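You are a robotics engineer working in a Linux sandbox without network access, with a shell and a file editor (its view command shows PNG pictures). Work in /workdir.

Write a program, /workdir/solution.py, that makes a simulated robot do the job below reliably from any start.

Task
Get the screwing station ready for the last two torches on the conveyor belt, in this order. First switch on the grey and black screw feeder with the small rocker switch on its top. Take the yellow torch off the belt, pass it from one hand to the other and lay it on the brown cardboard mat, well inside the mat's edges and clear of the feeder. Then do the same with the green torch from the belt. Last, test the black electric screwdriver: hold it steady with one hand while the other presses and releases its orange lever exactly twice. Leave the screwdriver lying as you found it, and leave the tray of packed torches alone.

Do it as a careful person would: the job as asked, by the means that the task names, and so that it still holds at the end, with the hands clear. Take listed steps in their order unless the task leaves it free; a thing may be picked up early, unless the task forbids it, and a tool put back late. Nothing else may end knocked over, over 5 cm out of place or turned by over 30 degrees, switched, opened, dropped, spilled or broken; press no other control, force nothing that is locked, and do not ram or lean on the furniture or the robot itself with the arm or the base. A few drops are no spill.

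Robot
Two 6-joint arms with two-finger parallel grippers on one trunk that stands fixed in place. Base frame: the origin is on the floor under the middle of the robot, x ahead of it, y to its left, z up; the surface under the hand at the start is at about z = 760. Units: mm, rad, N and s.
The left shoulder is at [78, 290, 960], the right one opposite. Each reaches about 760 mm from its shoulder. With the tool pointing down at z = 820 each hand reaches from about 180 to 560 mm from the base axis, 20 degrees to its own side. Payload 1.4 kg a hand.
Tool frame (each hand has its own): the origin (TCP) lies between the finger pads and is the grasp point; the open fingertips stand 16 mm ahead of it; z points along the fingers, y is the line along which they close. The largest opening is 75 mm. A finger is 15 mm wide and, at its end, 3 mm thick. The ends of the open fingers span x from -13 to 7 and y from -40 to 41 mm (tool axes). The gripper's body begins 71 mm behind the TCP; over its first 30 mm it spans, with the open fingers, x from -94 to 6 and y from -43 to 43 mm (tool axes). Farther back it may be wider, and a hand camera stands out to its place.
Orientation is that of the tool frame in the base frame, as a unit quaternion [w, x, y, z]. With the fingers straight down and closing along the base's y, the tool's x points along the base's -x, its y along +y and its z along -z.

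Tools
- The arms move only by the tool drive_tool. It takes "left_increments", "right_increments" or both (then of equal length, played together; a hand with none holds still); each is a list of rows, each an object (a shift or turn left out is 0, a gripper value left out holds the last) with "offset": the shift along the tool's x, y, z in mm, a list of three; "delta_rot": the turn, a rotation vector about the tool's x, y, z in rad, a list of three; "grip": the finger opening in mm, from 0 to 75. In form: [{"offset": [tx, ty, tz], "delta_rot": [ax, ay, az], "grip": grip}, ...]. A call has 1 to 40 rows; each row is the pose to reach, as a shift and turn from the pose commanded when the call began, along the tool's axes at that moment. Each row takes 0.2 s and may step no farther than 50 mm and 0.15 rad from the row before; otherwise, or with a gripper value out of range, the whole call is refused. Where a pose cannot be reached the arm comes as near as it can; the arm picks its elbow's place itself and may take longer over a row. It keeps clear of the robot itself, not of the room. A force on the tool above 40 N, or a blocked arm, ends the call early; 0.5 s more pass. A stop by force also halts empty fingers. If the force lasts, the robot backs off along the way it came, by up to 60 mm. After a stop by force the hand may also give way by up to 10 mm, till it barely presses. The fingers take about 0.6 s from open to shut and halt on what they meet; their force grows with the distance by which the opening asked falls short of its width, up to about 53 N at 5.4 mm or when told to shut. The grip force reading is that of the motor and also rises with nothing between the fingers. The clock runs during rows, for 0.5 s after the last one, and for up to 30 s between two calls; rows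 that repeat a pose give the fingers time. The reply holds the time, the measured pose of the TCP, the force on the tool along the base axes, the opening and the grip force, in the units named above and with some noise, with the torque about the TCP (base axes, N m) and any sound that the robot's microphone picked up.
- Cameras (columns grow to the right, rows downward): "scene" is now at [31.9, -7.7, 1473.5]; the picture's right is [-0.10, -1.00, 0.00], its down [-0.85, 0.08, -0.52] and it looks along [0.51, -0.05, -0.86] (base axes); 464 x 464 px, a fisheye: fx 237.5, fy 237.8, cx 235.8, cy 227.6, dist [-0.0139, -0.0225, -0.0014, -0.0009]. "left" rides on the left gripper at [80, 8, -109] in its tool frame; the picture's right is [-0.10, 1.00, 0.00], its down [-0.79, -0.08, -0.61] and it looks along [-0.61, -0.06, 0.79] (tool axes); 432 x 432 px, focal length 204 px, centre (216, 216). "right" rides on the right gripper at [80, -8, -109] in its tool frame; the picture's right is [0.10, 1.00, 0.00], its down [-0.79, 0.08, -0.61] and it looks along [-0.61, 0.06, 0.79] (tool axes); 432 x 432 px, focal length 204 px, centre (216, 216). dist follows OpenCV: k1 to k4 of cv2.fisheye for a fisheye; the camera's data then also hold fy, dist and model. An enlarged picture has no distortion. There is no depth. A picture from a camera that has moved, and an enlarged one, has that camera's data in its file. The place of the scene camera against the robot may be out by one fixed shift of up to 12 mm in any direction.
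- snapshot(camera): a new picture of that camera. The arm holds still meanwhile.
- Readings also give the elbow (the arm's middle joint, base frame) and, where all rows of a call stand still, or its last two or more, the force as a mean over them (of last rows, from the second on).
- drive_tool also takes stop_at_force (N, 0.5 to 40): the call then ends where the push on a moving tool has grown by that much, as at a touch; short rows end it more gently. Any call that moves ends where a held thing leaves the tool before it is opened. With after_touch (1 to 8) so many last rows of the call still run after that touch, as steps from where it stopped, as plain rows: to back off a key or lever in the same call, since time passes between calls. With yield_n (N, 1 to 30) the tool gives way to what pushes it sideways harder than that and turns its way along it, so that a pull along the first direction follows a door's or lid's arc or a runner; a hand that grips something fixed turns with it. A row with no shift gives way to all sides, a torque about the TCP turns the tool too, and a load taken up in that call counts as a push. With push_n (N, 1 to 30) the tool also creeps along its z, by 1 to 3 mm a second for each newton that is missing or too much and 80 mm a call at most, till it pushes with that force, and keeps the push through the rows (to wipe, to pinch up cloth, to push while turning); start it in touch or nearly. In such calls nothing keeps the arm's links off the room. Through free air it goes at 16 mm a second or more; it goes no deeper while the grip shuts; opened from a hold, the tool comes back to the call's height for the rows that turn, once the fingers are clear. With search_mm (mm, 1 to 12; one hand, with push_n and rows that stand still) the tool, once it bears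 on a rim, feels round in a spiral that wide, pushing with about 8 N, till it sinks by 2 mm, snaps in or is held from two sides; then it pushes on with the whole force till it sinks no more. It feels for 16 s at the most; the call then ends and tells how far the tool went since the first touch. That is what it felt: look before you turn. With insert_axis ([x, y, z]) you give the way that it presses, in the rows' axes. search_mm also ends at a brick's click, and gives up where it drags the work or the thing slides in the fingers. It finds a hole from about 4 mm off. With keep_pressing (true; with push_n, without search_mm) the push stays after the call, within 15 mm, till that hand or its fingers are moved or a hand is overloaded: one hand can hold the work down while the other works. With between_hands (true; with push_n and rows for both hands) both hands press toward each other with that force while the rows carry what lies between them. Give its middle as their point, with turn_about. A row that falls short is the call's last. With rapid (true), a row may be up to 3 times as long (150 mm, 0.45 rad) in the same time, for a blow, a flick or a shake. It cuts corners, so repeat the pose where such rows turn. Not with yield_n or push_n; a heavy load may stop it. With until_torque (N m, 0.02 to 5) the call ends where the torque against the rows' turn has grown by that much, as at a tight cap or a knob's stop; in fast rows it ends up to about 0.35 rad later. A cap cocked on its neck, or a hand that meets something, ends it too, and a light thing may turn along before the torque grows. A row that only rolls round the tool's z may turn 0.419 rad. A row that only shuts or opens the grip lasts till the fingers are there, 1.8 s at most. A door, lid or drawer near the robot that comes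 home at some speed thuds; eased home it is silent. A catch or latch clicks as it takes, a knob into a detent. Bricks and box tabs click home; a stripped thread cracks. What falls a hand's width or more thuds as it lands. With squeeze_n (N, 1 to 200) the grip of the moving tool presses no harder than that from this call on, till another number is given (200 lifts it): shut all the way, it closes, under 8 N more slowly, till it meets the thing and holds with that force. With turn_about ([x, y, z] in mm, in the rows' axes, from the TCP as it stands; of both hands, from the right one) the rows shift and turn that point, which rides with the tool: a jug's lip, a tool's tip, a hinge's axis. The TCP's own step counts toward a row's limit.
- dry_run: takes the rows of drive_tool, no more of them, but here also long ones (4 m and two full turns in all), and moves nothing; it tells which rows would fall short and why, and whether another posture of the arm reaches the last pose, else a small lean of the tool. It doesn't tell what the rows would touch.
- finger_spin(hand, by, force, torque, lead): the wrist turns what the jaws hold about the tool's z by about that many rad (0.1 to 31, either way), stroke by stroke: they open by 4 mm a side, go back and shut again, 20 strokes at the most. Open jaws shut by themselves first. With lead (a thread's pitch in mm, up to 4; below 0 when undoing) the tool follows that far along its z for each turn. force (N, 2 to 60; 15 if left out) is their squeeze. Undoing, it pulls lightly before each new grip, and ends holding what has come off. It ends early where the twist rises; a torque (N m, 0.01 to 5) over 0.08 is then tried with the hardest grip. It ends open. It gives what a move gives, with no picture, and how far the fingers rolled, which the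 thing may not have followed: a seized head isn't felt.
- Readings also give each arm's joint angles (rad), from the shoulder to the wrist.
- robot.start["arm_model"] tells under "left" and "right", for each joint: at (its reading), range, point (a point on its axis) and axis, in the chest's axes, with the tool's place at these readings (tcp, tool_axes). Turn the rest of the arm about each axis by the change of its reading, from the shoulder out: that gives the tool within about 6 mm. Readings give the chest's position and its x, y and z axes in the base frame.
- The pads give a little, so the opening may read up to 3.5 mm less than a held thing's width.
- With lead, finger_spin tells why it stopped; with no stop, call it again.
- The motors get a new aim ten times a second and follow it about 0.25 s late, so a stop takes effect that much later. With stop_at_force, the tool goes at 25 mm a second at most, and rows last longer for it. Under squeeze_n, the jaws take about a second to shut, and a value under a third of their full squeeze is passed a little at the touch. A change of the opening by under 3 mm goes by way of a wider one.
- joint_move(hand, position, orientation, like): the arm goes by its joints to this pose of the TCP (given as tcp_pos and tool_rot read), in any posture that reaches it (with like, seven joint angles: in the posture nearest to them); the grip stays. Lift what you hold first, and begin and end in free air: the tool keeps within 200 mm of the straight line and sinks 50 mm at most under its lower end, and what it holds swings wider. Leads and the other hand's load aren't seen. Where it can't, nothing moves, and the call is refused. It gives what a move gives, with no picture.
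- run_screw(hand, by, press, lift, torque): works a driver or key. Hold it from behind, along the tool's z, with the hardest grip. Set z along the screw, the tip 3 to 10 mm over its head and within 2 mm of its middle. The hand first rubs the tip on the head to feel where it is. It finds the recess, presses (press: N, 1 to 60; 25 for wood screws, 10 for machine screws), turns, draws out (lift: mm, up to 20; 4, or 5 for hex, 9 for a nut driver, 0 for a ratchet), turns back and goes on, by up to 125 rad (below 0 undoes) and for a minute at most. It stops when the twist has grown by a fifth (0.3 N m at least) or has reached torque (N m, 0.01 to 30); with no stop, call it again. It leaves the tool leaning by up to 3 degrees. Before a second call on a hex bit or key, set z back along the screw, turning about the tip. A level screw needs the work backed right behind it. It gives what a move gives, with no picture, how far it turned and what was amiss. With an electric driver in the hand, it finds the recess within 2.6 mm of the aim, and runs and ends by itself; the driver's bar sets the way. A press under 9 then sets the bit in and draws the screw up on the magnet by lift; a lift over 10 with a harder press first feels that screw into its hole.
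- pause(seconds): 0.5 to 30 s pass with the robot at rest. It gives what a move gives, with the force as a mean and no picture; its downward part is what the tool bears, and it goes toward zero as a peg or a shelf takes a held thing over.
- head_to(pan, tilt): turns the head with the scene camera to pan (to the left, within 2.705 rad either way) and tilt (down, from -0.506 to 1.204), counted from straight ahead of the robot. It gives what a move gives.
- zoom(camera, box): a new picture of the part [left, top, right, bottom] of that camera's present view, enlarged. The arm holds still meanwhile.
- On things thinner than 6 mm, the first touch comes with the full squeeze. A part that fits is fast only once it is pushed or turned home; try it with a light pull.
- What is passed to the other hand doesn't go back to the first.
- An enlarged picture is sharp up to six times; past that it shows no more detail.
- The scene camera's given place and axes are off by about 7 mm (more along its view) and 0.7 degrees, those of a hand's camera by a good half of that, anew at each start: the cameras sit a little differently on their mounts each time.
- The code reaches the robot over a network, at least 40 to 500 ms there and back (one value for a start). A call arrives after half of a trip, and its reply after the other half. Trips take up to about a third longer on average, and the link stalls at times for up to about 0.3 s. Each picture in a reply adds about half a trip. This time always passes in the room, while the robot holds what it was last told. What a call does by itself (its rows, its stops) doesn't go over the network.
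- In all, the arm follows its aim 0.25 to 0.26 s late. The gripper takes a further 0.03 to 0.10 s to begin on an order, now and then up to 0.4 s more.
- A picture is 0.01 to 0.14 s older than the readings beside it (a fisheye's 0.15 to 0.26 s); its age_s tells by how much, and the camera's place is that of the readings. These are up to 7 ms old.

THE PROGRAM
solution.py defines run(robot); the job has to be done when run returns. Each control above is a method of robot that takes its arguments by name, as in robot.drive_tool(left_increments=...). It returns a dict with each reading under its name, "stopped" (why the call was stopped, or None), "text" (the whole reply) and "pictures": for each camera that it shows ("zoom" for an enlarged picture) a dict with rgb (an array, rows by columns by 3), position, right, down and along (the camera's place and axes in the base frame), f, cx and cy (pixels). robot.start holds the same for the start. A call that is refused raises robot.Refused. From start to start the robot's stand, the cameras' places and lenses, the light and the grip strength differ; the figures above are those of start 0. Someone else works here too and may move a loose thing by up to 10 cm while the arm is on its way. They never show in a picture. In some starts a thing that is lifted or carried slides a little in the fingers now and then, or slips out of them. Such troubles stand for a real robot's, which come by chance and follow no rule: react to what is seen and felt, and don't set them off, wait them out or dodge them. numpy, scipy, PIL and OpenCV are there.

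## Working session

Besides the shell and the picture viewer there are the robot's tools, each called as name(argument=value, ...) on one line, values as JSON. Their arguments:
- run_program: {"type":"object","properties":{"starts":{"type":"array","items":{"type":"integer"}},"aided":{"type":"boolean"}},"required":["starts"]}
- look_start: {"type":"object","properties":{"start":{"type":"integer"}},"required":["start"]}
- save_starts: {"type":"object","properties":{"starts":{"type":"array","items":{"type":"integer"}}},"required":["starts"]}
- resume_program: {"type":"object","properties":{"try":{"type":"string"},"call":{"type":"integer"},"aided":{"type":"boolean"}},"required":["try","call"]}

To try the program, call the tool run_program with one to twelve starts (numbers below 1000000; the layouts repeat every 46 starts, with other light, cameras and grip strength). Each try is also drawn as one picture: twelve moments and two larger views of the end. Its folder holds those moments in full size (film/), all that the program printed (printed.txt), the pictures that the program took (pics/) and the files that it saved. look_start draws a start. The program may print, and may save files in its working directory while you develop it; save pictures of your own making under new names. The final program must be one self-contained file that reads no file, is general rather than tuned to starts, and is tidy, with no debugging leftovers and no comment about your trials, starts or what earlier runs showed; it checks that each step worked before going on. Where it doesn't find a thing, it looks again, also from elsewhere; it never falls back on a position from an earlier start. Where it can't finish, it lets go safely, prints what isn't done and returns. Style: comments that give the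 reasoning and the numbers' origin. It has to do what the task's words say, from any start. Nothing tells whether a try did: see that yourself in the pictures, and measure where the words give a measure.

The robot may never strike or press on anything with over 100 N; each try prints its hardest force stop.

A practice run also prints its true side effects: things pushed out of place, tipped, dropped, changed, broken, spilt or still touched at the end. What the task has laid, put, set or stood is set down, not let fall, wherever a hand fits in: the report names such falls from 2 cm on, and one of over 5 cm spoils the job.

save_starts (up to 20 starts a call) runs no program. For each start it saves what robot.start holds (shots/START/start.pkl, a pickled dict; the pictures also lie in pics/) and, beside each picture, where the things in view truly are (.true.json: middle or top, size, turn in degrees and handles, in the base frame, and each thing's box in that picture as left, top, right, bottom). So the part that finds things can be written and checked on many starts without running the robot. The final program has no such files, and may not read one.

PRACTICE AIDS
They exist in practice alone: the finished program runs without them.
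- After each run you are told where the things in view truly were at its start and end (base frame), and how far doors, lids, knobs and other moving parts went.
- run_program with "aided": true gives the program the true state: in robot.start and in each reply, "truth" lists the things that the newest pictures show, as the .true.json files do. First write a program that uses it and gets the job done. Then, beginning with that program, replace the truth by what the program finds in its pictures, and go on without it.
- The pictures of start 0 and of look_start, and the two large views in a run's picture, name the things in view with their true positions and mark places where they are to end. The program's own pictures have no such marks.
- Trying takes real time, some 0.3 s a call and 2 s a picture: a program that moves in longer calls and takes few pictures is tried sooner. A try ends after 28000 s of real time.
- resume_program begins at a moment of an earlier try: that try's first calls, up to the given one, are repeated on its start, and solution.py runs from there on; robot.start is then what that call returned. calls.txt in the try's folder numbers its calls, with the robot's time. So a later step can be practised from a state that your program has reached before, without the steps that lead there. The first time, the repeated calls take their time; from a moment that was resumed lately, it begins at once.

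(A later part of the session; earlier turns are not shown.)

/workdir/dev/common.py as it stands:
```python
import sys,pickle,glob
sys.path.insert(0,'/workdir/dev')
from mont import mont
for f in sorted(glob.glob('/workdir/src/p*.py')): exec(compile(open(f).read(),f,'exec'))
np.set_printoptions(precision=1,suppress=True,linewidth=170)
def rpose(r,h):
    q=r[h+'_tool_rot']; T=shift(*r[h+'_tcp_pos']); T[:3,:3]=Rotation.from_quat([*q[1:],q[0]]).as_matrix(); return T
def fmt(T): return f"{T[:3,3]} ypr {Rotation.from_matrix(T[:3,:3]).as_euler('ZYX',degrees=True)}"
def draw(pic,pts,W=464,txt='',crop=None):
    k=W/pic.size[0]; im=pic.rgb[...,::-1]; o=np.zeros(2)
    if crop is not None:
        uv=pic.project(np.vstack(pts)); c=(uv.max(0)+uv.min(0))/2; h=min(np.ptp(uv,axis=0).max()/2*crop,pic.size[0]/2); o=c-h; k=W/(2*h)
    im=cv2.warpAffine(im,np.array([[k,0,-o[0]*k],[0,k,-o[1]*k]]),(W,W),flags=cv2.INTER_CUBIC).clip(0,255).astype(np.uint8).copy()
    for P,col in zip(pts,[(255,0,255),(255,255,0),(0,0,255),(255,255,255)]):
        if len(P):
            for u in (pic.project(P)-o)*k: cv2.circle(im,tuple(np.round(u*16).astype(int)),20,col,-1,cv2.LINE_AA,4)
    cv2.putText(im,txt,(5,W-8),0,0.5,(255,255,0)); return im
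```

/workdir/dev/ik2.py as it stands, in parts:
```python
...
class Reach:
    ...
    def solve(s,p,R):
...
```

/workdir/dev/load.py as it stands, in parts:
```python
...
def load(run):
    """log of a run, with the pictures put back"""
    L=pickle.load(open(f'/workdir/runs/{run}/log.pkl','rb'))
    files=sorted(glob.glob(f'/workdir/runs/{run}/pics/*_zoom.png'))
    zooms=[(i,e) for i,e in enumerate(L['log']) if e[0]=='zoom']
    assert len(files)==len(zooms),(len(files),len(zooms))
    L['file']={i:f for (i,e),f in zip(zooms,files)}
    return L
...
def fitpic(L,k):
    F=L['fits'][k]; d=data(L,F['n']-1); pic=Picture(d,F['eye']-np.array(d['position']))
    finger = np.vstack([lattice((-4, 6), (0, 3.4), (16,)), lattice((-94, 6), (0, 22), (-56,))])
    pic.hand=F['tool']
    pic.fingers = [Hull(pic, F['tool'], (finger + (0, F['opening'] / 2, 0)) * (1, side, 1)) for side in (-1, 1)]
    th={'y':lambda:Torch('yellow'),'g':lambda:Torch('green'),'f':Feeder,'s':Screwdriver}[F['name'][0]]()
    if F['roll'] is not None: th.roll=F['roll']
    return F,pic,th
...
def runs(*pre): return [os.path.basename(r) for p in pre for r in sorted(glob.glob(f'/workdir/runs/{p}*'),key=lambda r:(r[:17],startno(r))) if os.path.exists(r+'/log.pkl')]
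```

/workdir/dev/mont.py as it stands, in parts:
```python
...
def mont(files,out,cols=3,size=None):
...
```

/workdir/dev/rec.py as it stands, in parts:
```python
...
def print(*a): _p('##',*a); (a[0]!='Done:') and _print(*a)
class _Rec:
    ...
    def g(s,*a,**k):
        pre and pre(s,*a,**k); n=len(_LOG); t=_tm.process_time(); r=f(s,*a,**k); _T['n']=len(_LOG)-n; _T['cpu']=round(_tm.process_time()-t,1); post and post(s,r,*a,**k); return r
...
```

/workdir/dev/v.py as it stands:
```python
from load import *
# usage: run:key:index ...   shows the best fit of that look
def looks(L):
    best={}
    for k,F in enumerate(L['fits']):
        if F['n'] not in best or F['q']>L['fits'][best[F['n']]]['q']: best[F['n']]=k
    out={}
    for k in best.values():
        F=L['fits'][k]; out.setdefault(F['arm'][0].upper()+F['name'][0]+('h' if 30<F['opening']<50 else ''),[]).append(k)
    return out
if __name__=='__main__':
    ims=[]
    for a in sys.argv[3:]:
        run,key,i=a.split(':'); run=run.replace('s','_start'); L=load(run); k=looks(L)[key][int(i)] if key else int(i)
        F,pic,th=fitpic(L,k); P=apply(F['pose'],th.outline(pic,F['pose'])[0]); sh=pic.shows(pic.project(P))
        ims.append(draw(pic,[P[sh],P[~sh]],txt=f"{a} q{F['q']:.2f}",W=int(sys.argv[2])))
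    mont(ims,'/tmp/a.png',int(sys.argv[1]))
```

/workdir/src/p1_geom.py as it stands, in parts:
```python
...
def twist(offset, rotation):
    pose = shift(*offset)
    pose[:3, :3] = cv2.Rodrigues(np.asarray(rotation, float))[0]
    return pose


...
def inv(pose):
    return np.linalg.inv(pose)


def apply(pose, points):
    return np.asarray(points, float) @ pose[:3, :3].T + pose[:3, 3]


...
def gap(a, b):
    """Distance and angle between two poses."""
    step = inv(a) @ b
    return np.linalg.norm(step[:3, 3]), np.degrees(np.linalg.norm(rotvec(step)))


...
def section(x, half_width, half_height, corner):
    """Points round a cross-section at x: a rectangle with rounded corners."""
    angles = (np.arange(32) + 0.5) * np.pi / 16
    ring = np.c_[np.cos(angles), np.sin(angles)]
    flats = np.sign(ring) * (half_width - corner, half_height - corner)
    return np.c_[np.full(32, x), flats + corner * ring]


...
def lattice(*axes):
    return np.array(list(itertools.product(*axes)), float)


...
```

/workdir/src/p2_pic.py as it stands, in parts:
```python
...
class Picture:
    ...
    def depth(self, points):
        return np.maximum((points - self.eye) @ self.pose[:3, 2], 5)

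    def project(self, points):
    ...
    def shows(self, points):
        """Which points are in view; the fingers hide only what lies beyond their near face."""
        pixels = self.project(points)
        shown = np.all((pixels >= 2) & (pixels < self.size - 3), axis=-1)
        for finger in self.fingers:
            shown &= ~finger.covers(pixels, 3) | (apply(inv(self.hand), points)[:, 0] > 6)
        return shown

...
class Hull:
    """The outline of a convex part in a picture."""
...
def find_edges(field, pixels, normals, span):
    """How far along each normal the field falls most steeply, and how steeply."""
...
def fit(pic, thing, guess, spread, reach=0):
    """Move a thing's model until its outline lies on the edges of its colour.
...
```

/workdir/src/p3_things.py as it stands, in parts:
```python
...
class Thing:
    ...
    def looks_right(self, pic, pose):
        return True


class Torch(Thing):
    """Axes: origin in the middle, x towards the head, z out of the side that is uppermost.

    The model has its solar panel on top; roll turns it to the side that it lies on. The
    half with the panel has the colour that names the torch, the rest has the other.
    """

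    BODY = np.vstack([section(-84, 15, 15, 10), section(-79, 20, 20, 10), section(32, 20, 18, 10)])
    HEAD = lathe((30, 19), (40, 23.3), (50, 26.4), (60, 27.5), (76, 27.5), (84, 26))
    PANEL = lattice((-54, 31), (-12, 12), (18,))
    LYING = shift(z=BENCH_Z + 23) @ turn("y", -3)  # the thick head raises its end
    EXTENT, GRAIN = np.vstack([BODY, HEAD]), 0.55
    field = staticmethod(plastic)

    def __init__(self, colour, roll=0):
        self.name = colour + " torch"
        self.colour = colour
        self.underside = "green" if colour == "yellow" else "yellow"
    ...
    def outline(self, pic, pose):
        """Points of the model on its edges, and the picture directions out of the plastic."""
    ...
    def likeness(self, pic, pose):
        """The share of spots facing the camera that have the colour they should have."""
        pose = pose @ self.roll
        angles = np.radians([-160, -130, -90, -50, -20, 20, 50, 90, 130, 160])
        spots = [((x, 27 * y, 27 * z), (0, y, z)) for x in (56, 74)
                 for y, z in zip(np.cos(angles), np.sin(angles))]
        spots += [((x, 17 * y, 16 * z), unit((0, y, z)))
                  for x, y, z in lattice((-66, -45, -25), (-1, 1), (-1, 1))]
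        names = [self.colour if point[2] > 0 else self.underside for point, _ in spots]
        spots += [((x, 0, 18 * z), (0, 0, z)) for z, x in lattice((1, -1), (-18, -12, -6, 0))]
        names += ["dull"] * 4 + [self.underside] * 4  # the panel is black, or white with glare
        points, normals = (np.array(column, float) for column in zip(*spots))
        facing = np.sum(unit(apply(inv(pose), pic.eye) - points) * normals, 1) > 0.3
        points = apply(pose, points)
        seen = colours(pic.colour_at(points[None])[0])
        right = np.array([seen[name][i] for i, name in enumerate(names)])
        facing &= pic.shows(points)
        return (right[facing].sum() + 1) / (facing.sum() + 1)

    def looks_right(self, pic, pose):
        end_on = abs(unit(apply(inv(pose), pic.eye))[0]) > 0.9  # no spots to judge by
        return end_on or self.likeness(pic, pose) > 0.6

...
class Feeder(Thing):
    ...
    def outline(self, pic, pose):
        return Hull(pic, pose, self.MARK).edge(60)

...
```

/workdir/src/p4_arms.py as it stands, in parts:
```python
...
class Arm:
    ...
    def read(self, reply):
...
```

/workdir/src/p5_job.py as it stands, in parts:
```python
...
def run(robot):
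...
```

```bash
cd /workdir && cat > dev/r1.py <<'E'
from load import *
import time
from multiprocessing import Pool
def one(run):
    L=load(run); out=[]; last=None; seen=set(); holds=[]; tt=[]
    for k,F in enumerate(L['fits']):
        if F['n'] in seen: continue
        seen.add(F['n']); F,pic,th=fitpic(L,k)
        key=F['arm'][0].upper()+F['name'][0]+('h' if 30<F['opening']<50 else '')
        t=time.process_time(); pose,q=fit(pic,th,F['guess'],F['spread'],F['reach']); tt.append(time.process_time()-t); g=gap(pose,F['pose'])
        s='%d'%min(99,100*q)+('(%.0f,%.0f)'%g if g[0]>2 or g[1]>2 else '')+('' if th.looks_right(pic,pose) else '!')
        if isinstance(th,Torch) and th.likeness(pic,pose)<0.8: s+='L%.2f'%th.likeness(pic,pose)
        out.append((' '+key+':' if key!=last else '')+s); last=key
    return run[4:]+' '.join(out)+' t%.1f'%max(tt)
if __name__=='__main__':
    with Pool(4) as p: print('\n'.join(p.map(one,runs(*sys.argv[1:]))))
E
nproc; OMP_NUM_THREADS=1 python3 dev/r1.py 012 013
```

```text
2
start1 Rf:99 99 99 99 99  Ly:92 91 80(3,3) 74  Lyh:68(4,0) 59(2,4)  Ry:87 85 94  Ryh:95 99  Lg:93 86 75  Lgh:80 79(2,0)  Rg:84 85 95(4,4) 98  Rgh:98 94  Ls:97 81 77 64  Rs:98 99 97 97 t0.3
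start2 Rf:99 99 99 99 99 99  Ly:89 91 81  Lyh:73(4,3) 81  Ry:89 87 99  Ryh:90 95  Lg:92 90 92 89 90 68(3,3)  Lgh:74(4,2) 54  Rg:80(3,4) 85 92(2,3)  Rgh:85 99  Ls:95 88 77 80  Rs:99 98 98 91 97 t0.3
start3 Rf:99 99 99 99  Ly:90 91 79  Lyh:69(6,0) 84  Ry:85 79 99  Ryh:97 97  Lg:93 91 80 73  Lgh:85 84  Rg:82 78 91  Rgh:95 97  Ls:82 83 77 75  Rs:99 99 99 99 t0.3
start5 Rf:99 99 99 99 99  Ly:89 91 77 75  Lyh:66(18,1) 77  Ry:86 81 98  Ryh:95 99  Lg:91 91 74  Lgh:71 64  Rg:66 90(2,3)L0.33 80 88  Rgh:88 98  Ls:97 85 78 71 77  Rs:99 99 97 96 t0.3
start6 Rf:99 99 99 99 99 99  Ly:90 91 77 73  Lyh:65(14,2) 35(3,1)  Ry:86(3,4) 81 92  Ryh:94 99  Lg:91(4,2) 91(4,1) 92(4,2) 93(3,1) 94(3,1) 91(4,1) 91(3,1) 89 75  Lgh:68(7,0) 60(22,2)  Rg:84(3,4) 85 91  Rgh:91 92  Ls:89(8,1) 78 77(7,1) 76(3,2) 76  Rs:98 99 98 99 t0.3
start7 Rf:99 99 99 99  Ly:89 87 79 77  Lyh:69(15,0) 73  Ry:86 75 92(1,2)  Ryh:88 98  Lg:92 85 77  Lgh:70(18,0) 70  Rg:66(7,4) 74 87 88  Rgh:91 97  Ls:97(19,4) 82(10,1) 74(9,2) 97(12,1) 78 70 74  Rs:99 97 98 98 97 97 t0.3
start8 Rf:99 99 99 99  Ly:89 91 77  Lyh:71(4,1) 72(5,1)  Ry:84(3,4) 77 95  Ryh:92 99(3,3)  Lg:91 87 72(3,3)  Lgh:71(12,0) 87  Rg:80(3,4) 82 97  Rgh:94 95  Ls:97 90 81 77  Rs:99 98 99 99 t0.3
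start9 Rf:99 99 99 99  Ly:89 91 81 73  Lyh:66(14,1) 76  Ry:84 75 97  Ryh:92 98  Lg:92 89 78  Lgh:68(10,0) 71  Rg:84 73 88(2,4)  Rgh:87 99  Ls:97 83 77 82  Rs:98 98 99 99 t0.3
start10 Rf:99 99 99 99  Ly:94 91 77  Lyh:72(10,1) 70  Ry:70 82 95  Ryh:95 95  Lg:93 89 74  Lgh:62(16,1) 55(3,0)  Rg:66(4,4) 80 87  Rgh:82 98  Ls:91 81 77 65  Rs:99 99 98 98 98 t0.3
start11 Rf:99 99 99 99  Ly:88 91 78  Lyh:72(15,0) 80  Ry:86(8,8) 81(1,2) 99  Ryh:97 t0.3
start12 Rf:99 99 99 99  Ly:93 90 78 75  Lyh:70(6,1) 72(15,0)  Ry:83 86 91(8,7)  Ryh:79 87  Lg:91 86 76 77  Lgh:70(18,2) 82  Rg:79(3,3) 77(4,2) 92(1,5)  Rgh:91 97  Ls:97 83 74 68  Rs:97 97 96 96 98 t0.2
```

```bash
cd /workdir && python3 - <<'E'
s=open('dev/v.py').read()
s=s.replace("if F['n'] not in best or F['q']>L['fits'][best[F['n']]]['q']: best","if F['n'] not in best or (not REFIT and F['q']>L['fits'][best[F['n']]]['q']): best")
s=s.replace("def looks","REFIT=bool(os.environ.get('REFIT'))\ndef looks")
s=s.replace("F,pic,th=fitpic(L,k); P=","F,pic,th=fitpic(L,k)\n        if REFIT: F['pose'],F['q']=fit(pic,th,F['guess'],F['spread'],F['reach'])\n        print(a,'d',fmt(inv(F['guess'])@F['pose']),'tcp in thing',fmt(inv(F['pose'])@F['tool']))\n        P=").replace("pic.shows(pic.project(P))","pic.shows(P)")
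open('dev/v.py','w').write(s)
E
REFIT=1 python3 dev/v.py 4 330 013s6:Lyh:0 013s6:Lyh:1 013s5:Lgh:0 013s5:Lgh:1 013s10:Lg:2 013s10:Lgh:0 013s10:Lgh:1 013s5:Rg:1
```

```text
013s6:Lyh:0 d [ 0.1 -1.1  0.7] ypr [-1.7 -0.7  0.6] tcp in thing [-60.1  -0.7   2.5] ypr [-177.6   45.4 -179.1]
013s6:Lyh:1 d [ 2.2 -0.5  0.9] ypr [ 1.8  2.2 -0.2] tcp in thing [-76.6   2.1  -1.6] ypr [179.6  47.7 178.1]
013s5:Lgh:0 d [-4.2 -0.1  1.9] ypr [-0.5  1.9  0.5] tcp in thing [-56.8  -0.4  -2.4] ypr [-178.9   46.6 -179.3]
013s5:Lgh:1 d [-1.2  0.3  0.1] ypr [-0.5  1.3 -1.8] tcp in thing [-58.6  -0.9  -2.8] ypr [-179.8   47.2  178.7]
013s10:Lg:2 d [ 2.4  0.3 -0.9] ypr [-0.  -1.2  0. ] tcp in thing [-65.5   0.2   3. ] ypr [-179.5   42.4 -179.7]
013s10:Lgh:0 d [-2.2  0.3 -5.2] ypr [0.  4.2 0.2] tcp in thing [-63.8  -0.3   3.6] ypr [-179.8   46.6 -179.7]
013s10:Lgh:1 d [ 3.7 -0.2 -0.1] ypr [-0.3  0.1 -0. ] tcp in thing [-83.9   0.7   3.1] ypr [179.4  46.6 179.6]
013s5:Rg:1 d [ 3.8  2.6 -4.4] ypr [-0.7 -4.6 -0.9] tcp in thing [36.9 -4.1 52.5] ypr [   1.7   45.4 -178.2]
```

View /tmp/a.png

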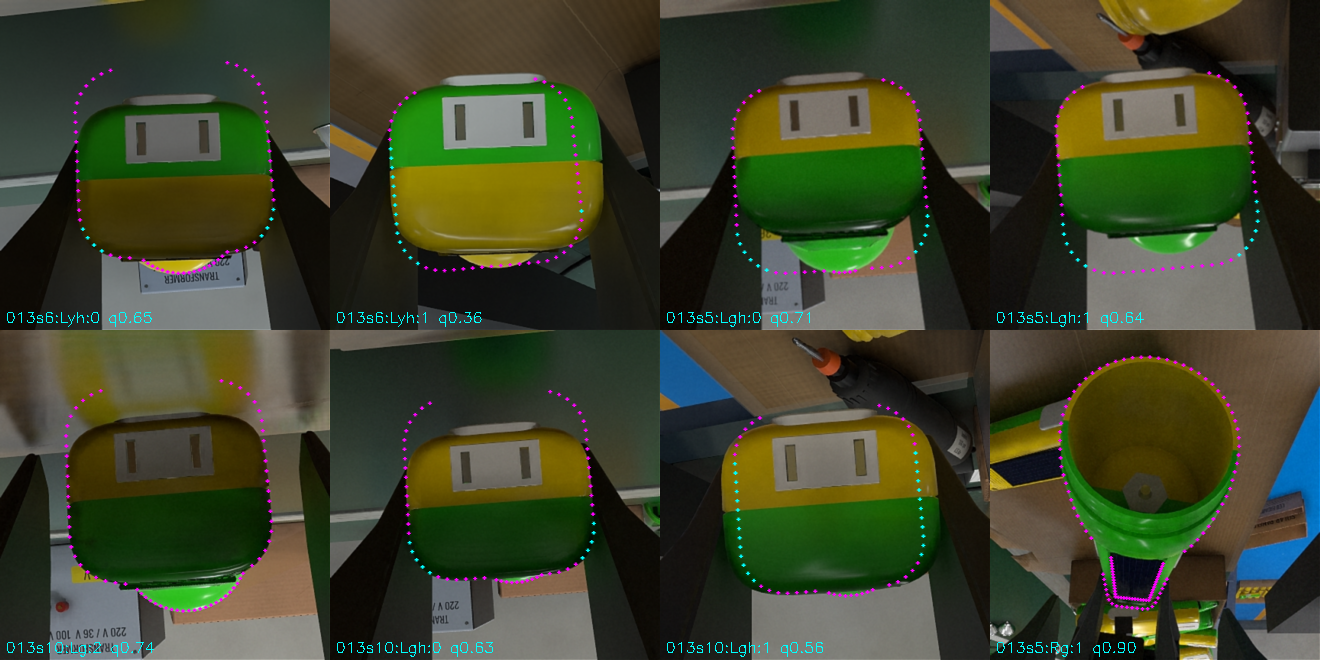

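```bash
cd /workdir && python3 -c "
import json,glob
T=json.load(open(glob.glob('shots/0/pics/*scene.true.json')[0]))
T=T if isinstance(T,list) else T.get('things',T)
for t in T:
    if 'unscrewed' in str(t) or 'mat' in str(t.get('name','')): print(t)
"; cat > dev/dims2.py <<'E'
from v import *
from scipy.optimize import least_squares
items=[]
for run in ['013_start6','013_start9','013_start10','012_start3']:
    L=load(run); lk=looks(L)
    for key in ('Ly','Lg','Ry'):
        ks=lk[key][-3:] if key=='Lg' else lk[key][:3]
        for k in ks:
            F,pic,th=fitpic(L,k); items.append([pic,th,F['pose'],th.field(pic.rgb),f'{run[4:]} {key}{k}'])
names='hw0 hh0 c0 x1 hw1 hh1 c1 hw2 hh2 c2 pz0 pz1 px0 px1 pw'.split()
p=np.array([16,12.5,8,-79,20,16.5,9,20.5,17.5,10,18,18,-54,31,12.]); p0=p.copy()
def setm(p):
    hw0,hh0,c0,x1,hw1,hh1,c1,hw2,hh2,c2,pz0,pz1,px0,px1,pw=p
    Torch.BODY=np.vstack([section(-84,hw0,hh0,c0),section(x1,hw1,hh1,c1),section(32,hw2,hh2,c2)])
    Torch.PANEL=np.vstack([lattice((px0,),(-pw,pw),(pz0,)),lattice((px1,),(-pw,pw),(pz1,))])
def sd(h,e): return (e@h.normals.T-np.sum(h.pixels*h.normals,1)).max(1)
def res(pic,pose,e,ispanel):
    b,h,pn=(Hull(pic,pose,x) for x in(Torch.BODY,Torch.HEAD,Torch.PANEL))
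    return np.where(ispanel,sd(pn,e),np.minimum(sd(b,e),sd(h,e)))
for it in range(5):
    setm(p); H=np.eye(len(p))/9; g=-(p-p0)/9; qs=[]
    for I in items:
        pic,th,pose,field,_=I; pose,q=fit(pic,th,pose,(7,7,7,5,5,5),4 if it==0 else 0); I[2]=pose; qs.append(q)
        P,N=th.outline(pic,pose); sh=pic.shows(apply(pose,P)); P,N=P[sh],N[sh]; px=pic.project(apply(pose,P)); sc=pic.f/pic.depth(apply(pose,P))
        o,fl=find_edges(field,px,N,3*np.median(sc)); k=fl>12; e=(px+o[:,None]*N)[k]; sc=sc[k]
        isp=((abs(P[:,1])<=p[-1]+.01)&(P[:,0]>=p[-3]-.01)&(P[:,0]<=p[-2]+.01)&(abs(P[:,2]-np.interp(P[:,0],p[-3:-1],p[-5:-3]))<.01))[k]
        r=res(pic,pose,e,isp)/sc; w=1/(1+(r/0.8)**2)**2*30/len(r)/0.25
        Jp=np.array([(res(pic,pose@twist(d[:3],d[3:]/50),e,isp)/sc-r)/.02 for d in .02*np.eye(6)]).T
        Jm=[]
        for d in .02*np.eye(len(p)): setm(p+d); Jm.append((res(pic,pose,e,isp)/sc-r)/.02)
        setm(p); Jm=np.array(Jm).T; W=np.diag(w); Q=W-W@Jp@np.linalg.solve(Jp.T@W@Jp+np.eye(6)/50,Jp.T@W)
        H+=Jm.T@Q@Jm; g-=Jm.T@Q@r
    p=p+np.linalg.solve(H,g); print('q %.3f min %.2f'%(np.mean(qs),min(qs)),dict(zip(names,p.round(1).tolist())))
setm(p); print(np.sqrt(np.diag(np.linalg.inv(H))))
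mont([draw(I[0],[apply(I[2],I[1].outline(I[0],I[2])[0])],W=330,txt=I[4],crop=1.2) for I in items[18:26]],'/tmp/a.png',4)
E
python3 dev/dims2.py
```

```text
{'name': 'unscrewed torch', 'centre': [603.0, 150.0, 782.0], 'size': [55.0, 55.0, 168.0], 'yaw': -90.0, 'tilt': 87, 'foot_top_z': [751.0, 814.0], 'box': [174, 171, 189, 214]}
{'name': 'taped cardboard mat', 'top': [385.0, 170.0, 762.0], 'size': [280.0, 280.0], 'yaw': -90.0, 'box': [104, 204, 276, 308]}
{'name': 'unscrewed torch', 'centre': [604.0, 270.0, 782.0], 'size': [55.0, 55.0, 168.0], 'yaw': -90.0, 'tilt': 87, 'foot_top_z': [751.0, 814.0]}
q 0.922 min 0.74 {'hw0': 16.8, 'hh0': 13.8, 'c0': 7.4, 'x1': -80.7, 'hw1': 19.8, 'hh1': 16.2, 'c1': 9.4, 'hw2': 20.7, 'hh2': 17.7, 'c2': 11.0, 'pz0': 17.4, 'pz1': 17.5, 'px0': -56.4, 'px1': 30.4, 'pw': 12.0}
q 0.929 min 0.74 {'hw0': 17.2, 'hh0': 14.4, 'c0': 7.2, 'x1': -81.2, 'hw1': 19.7, 'hh1': 16.1, 'c1': 9.5, 'hw2': 20.6, 'hh2': 17.8, 'c2': 11.2, 'pz0': 17.2, 'pz1': 17.2, 'px0': -57.3, 'px1': 30.3, 'pw': 12.0}
q 0.931 min 0.78 {'hw0': 17.8, 'hh0': 14.3, 'c0': 7.1, 'x1': -81.2, 'hw1': 19.7, 'hh1': 16.1, 'c1': 9.6, 'hw2': 20.5, 'hh2': 17.8, 'c2': 11.1, 'pz0': 17.2, 'pz1': 17.1, 'px0': -58.0, 'px1': 30.3, 'pw': 12.0}
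q 0.932 min 0.77 {'hw0': 18.0, 'hh0': 14.4, 'c0': 7.5, 'x1': -80.9, 'hw1': 19.8, 'hh1': 16.1, 'c1': 9.6, 'hw2': 20.4, 'hh2': 17.9, 'c2': 11.0, 'pz0': 17.4, 'pz1': 17.1, 'px0': -58.5, 'px1': 30.3, 'pw': 12.0}
q 0.931 min 0.76 {'hw0': 18.0, 'hh0': 14.3, 'c0': 7.6, 'x1': -80.4, 'hw1': 19.8, 'hh1': 16.0, 'c1': 9.5, 'hw2': 20.4, 'hh2': 18.0, 'c2': 11.2, 'pz0': 17.7, 'pz1': 17.1, 'px0': -58.8, 'px1': 30.3, 'pw': 12.0}
[0.8 1.  2.3 0.9 0.2 0.4 0.6 0.4 1.3 2.3 0.3 0.2 0.7 0.6 0.1]
```

View /tmp/a.png

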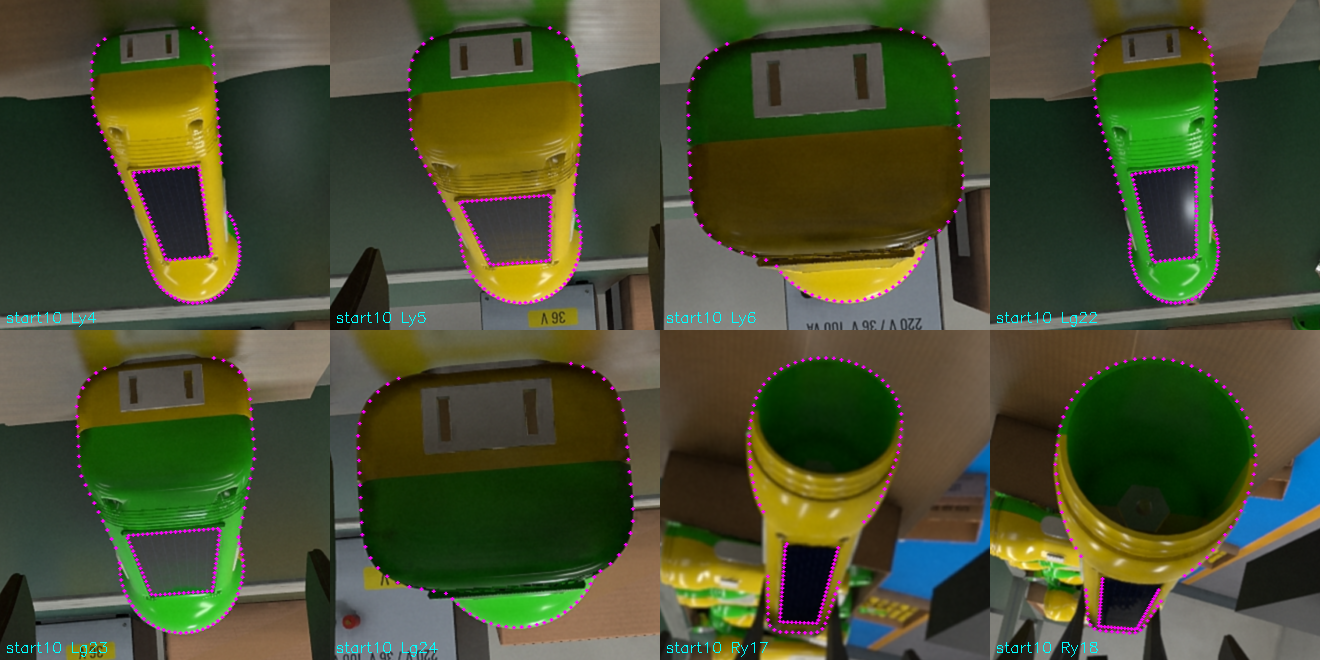

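```bash
cd /workdir && cat > dev/ed.py <<'E'
def sub(f,a,b):
    f=[x for x in __import__('glob').glob('/workdir/src/'+f+'*')][0] if '/' not in f else f
    s=open(f).read(); assert s.count(a)==1,(f,s.count(a),a); open(f,'w').write(s.replace(a,b))
def between(f,a,b,new):
    f=[x for x in __import__('glob').glob('/workdir/src/'+f+'*')][0] if '/' not in f else f
    s=open(f).read(); i=s.index(a); j=s.index(b,i) if b else len(s); open(f,'w').write(s[:i]+new+s[j:])
E
python3 - <<'E'
import sys; sys.path.insert(0,'dev')
from ed import *
between('p3','    BODY = np','    HEAD =','''    BODY = np.vstack([section(-84, 18, 14.3, 7.6), section(-80.5, 19.8, 16, 9.5),
                      section(32, 20.4, 18, 11)])
''')
sub('p3','lattice((-54, 31), (-12, 12), (18,))','lattice((-58.5, 30.3), (-12, 12), (17.4,))')
sub('p3','(x, 17 * y, 16 * z)','(x, 17 * y, 14 * z)')
E
cat > dev/r1.py <<'E'
from load import *
import time
from multiprocessing import Pool
def one(run):
    L=load(run); out=[]; last=None; seen=set(); hold={}
    for k,F in enumerate(L['fits']):
        if F['n'] in seen or F['name'][0] in 'fs': continue
        seen.add(F['n']); F,pic,th=fitpic(L,k); h=30<F['opening']<50
        key=F['arm'][0].upper()+F['name'][0]+('h' if h else '')
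        pose,q=fit(pic,th,F['tool']@hold[F['arm']] if h else F['guess'],F['spread'],F['reach'])
        H=inv(F['tool'])@pose
        if not h:
            H=twist((0,0,0),np.cross(H[:3,1],(0,np.sign(H[1,1]),0)))@H; H[1,3]=0
        hold[F['arm']]=H; T=inv(H)
        s='%d'%min(99,100*q)+('' if th.looks_right(pic,pose) else '!')
        if abs(T[2,3])<15: s+='(%.0f,%.0f,%.0f)'%(T[0,3],T[2,3],np.degrees(np.arcsin(abs(T[0,2]))))
        out.append((' '+key+':' if key!=last else '')+s); last=key
    return run[4:]+' '.join(out)
if __name__=='__main__':
    with Pool(2) as p: print('\n'.join(p.map(one,runs(*sys.argv[1:]))))
E
OMP_NUM_THREADS=1 python3 dev/r1.py 012 013
```

```text
start1 Ly:97 97 94(-65,2,44) 94(-59,-0,45)  Lyh:95(-58,-1,46) 96(-59,-1,49)  Ry:92 91 94(16,3,43)  Ryh:95(16,3,43) 99(16,4,45)  Lg:97 92 94(-64,-0,44)  Lgh:95(-62,-0,44) 98(-61,-0,44)  Rg:89 90 95(14,4,43) 98(19,3,44)  Rgh:98(19,4,45) 94(19,4,45)
start2 Ly:94 95 97(-63,1,44)  Lyh:95(-60,1,45) 99(-59,1,44)  Ry:90 89 99(15,3,43)  Ryh:90(14,2,43) 95(15,3,43)  Lg:96 95 96 95 94 97(-62,1,45)  Lgh:92(-60,0,45) 96(-59,0,47)  Rg:85 82 92(14,4,44)  Rgh:90(14,5,46) 98(14,4,44)
start3 Ly:93 97 98(-62,-1,45)  Lyh:99(-61,-1,45) 99(-61,-2,44)  Ry:91 81 99(15,2,40)  Ryh:95(15,3,41) 95(14,4,42)  Lg:96 96 95(-63,-0,44) 93(-62,3,42)  Lgh:96(-61,2,42) 91(-62,1,42)  Rg:83 78 91(16,3,44)  Rgh:97(16,2,44) 97(15,2,45)
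start5 Ly:95 97 94(-60,5,44) 97(-60,-1,46)  Lyh:91(-58,-2,47) 93(-57,-2,47)  Ry:85 86 98(16,4,42)  Ryh:95(14,5,43) 99(14,6,44)  Lg:95 95 95(-60,2,44)  Lgh:92(-59,1,45) 96(-59,1,48)  Rg:82 88 80(19,8,46) 88(17,4,42)  Rgh:88(17,4,42) 98(17,4,42)
start6 Ly:96 97 95(-59,1,45) 96(-60,-1,48)  Lyh:94(-61,-1,47) 98(-61,-2,47)  Ry:82 87 92(15,2,43)  Ryh:94(15,2,43) 99(16,3,44)  Lg:98 97 97 97 96 97 95 94 94(-61,0,45)  Lgh:95(-61,0,45) 94(-62,-1,49)  Rg:88 92 94(18,1,40)  Rgh:90(15,2,39) 94(14,4,43)
start7 Ly:95 95 95(-66,3,44) 99(-62,-1,46)  Lyh:89(-59,-2,47) 98(-58,-1,47)  Ry:88 78 87(15,3,41)  Ryh:92(15,2,40) 98(15,4,43)  Lg:96 92 95(-64,-1,44)  Lgh:90(-61,-1,45) 96(-61,-1,45)  Rg:63 79 85(19,4,41) 92(18,-1,40)  Rgh:91(18,-2,39) 97(17,-0,42)
start8 Ly:97 96 97(-63,2,44)  Lyh:98(-62,1,44) 99(-61,1,46)  Ry:88 78 95(20,1,44)  Ryh:92(21,1,44) 99(20,1,50)  Lg:95 95 98(-65,1,44)  Lgh:95(-61,1,45) 95(-61,2,44)  Rg:88 80 97(18,2,44)  Rgh:95(19,2,45) 95(18,-0,43)
start9 Ly:98 97 97(-65,3,43) 98(-61,-0,46)  Lyh:90(-60,-1,47) 96(-60,-1,47)  Ry:83 77 92(21,2,41)  Ryh:91(19,2,42) 98(18,5,44)  Lg:96 95 94(-63,1,44)  Lgh:96(-60,-0,44) 95(-63,1,44)  Rg:86 74 88(18,3,44)  Rgh:88(17,1,43) 99(17,3,44)
start10 Ly:97 96 98(-64,2,44)  Lyh:98(-63,1,44) 96(-63,1,44)  Ry:90 86 95(18,-1,42)  Ryh:95(18,-1,42) 97(18,0,44)  Lg:96 93 94(-66,-0,44)  Lgh:87(-65,-0,48) 95(-65,0,48)  Rg:76 75 87(18,5,44)  Rgh:82(18,5,45) 98(17,4,44)
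start11 Ly:96 96 95(-65,0,45)  Lyh:95(-63,-0,45) 99(-64,0,44)  Ry:89 85 99(17,5,45)  Ryh:95(17,3,45)
start12 Ly:97 96 94(-66,2,44) 94(-61,0,45)  Lyh:96(-59,-1,46) 98(-58,-1,46)  Ry:85 88 95(15,7,43)  Ryh:83(14,5,42) 80(14,2,40)  Lg:96 93 91(-68,0,44) 94(-62,-1,44)  Lgh:98(-61,-2,45) 99(-61,-1,44)  Rg:79 80 91(17,5,45)  Rgh:94(17,7,47) 98(16,5,45)
```

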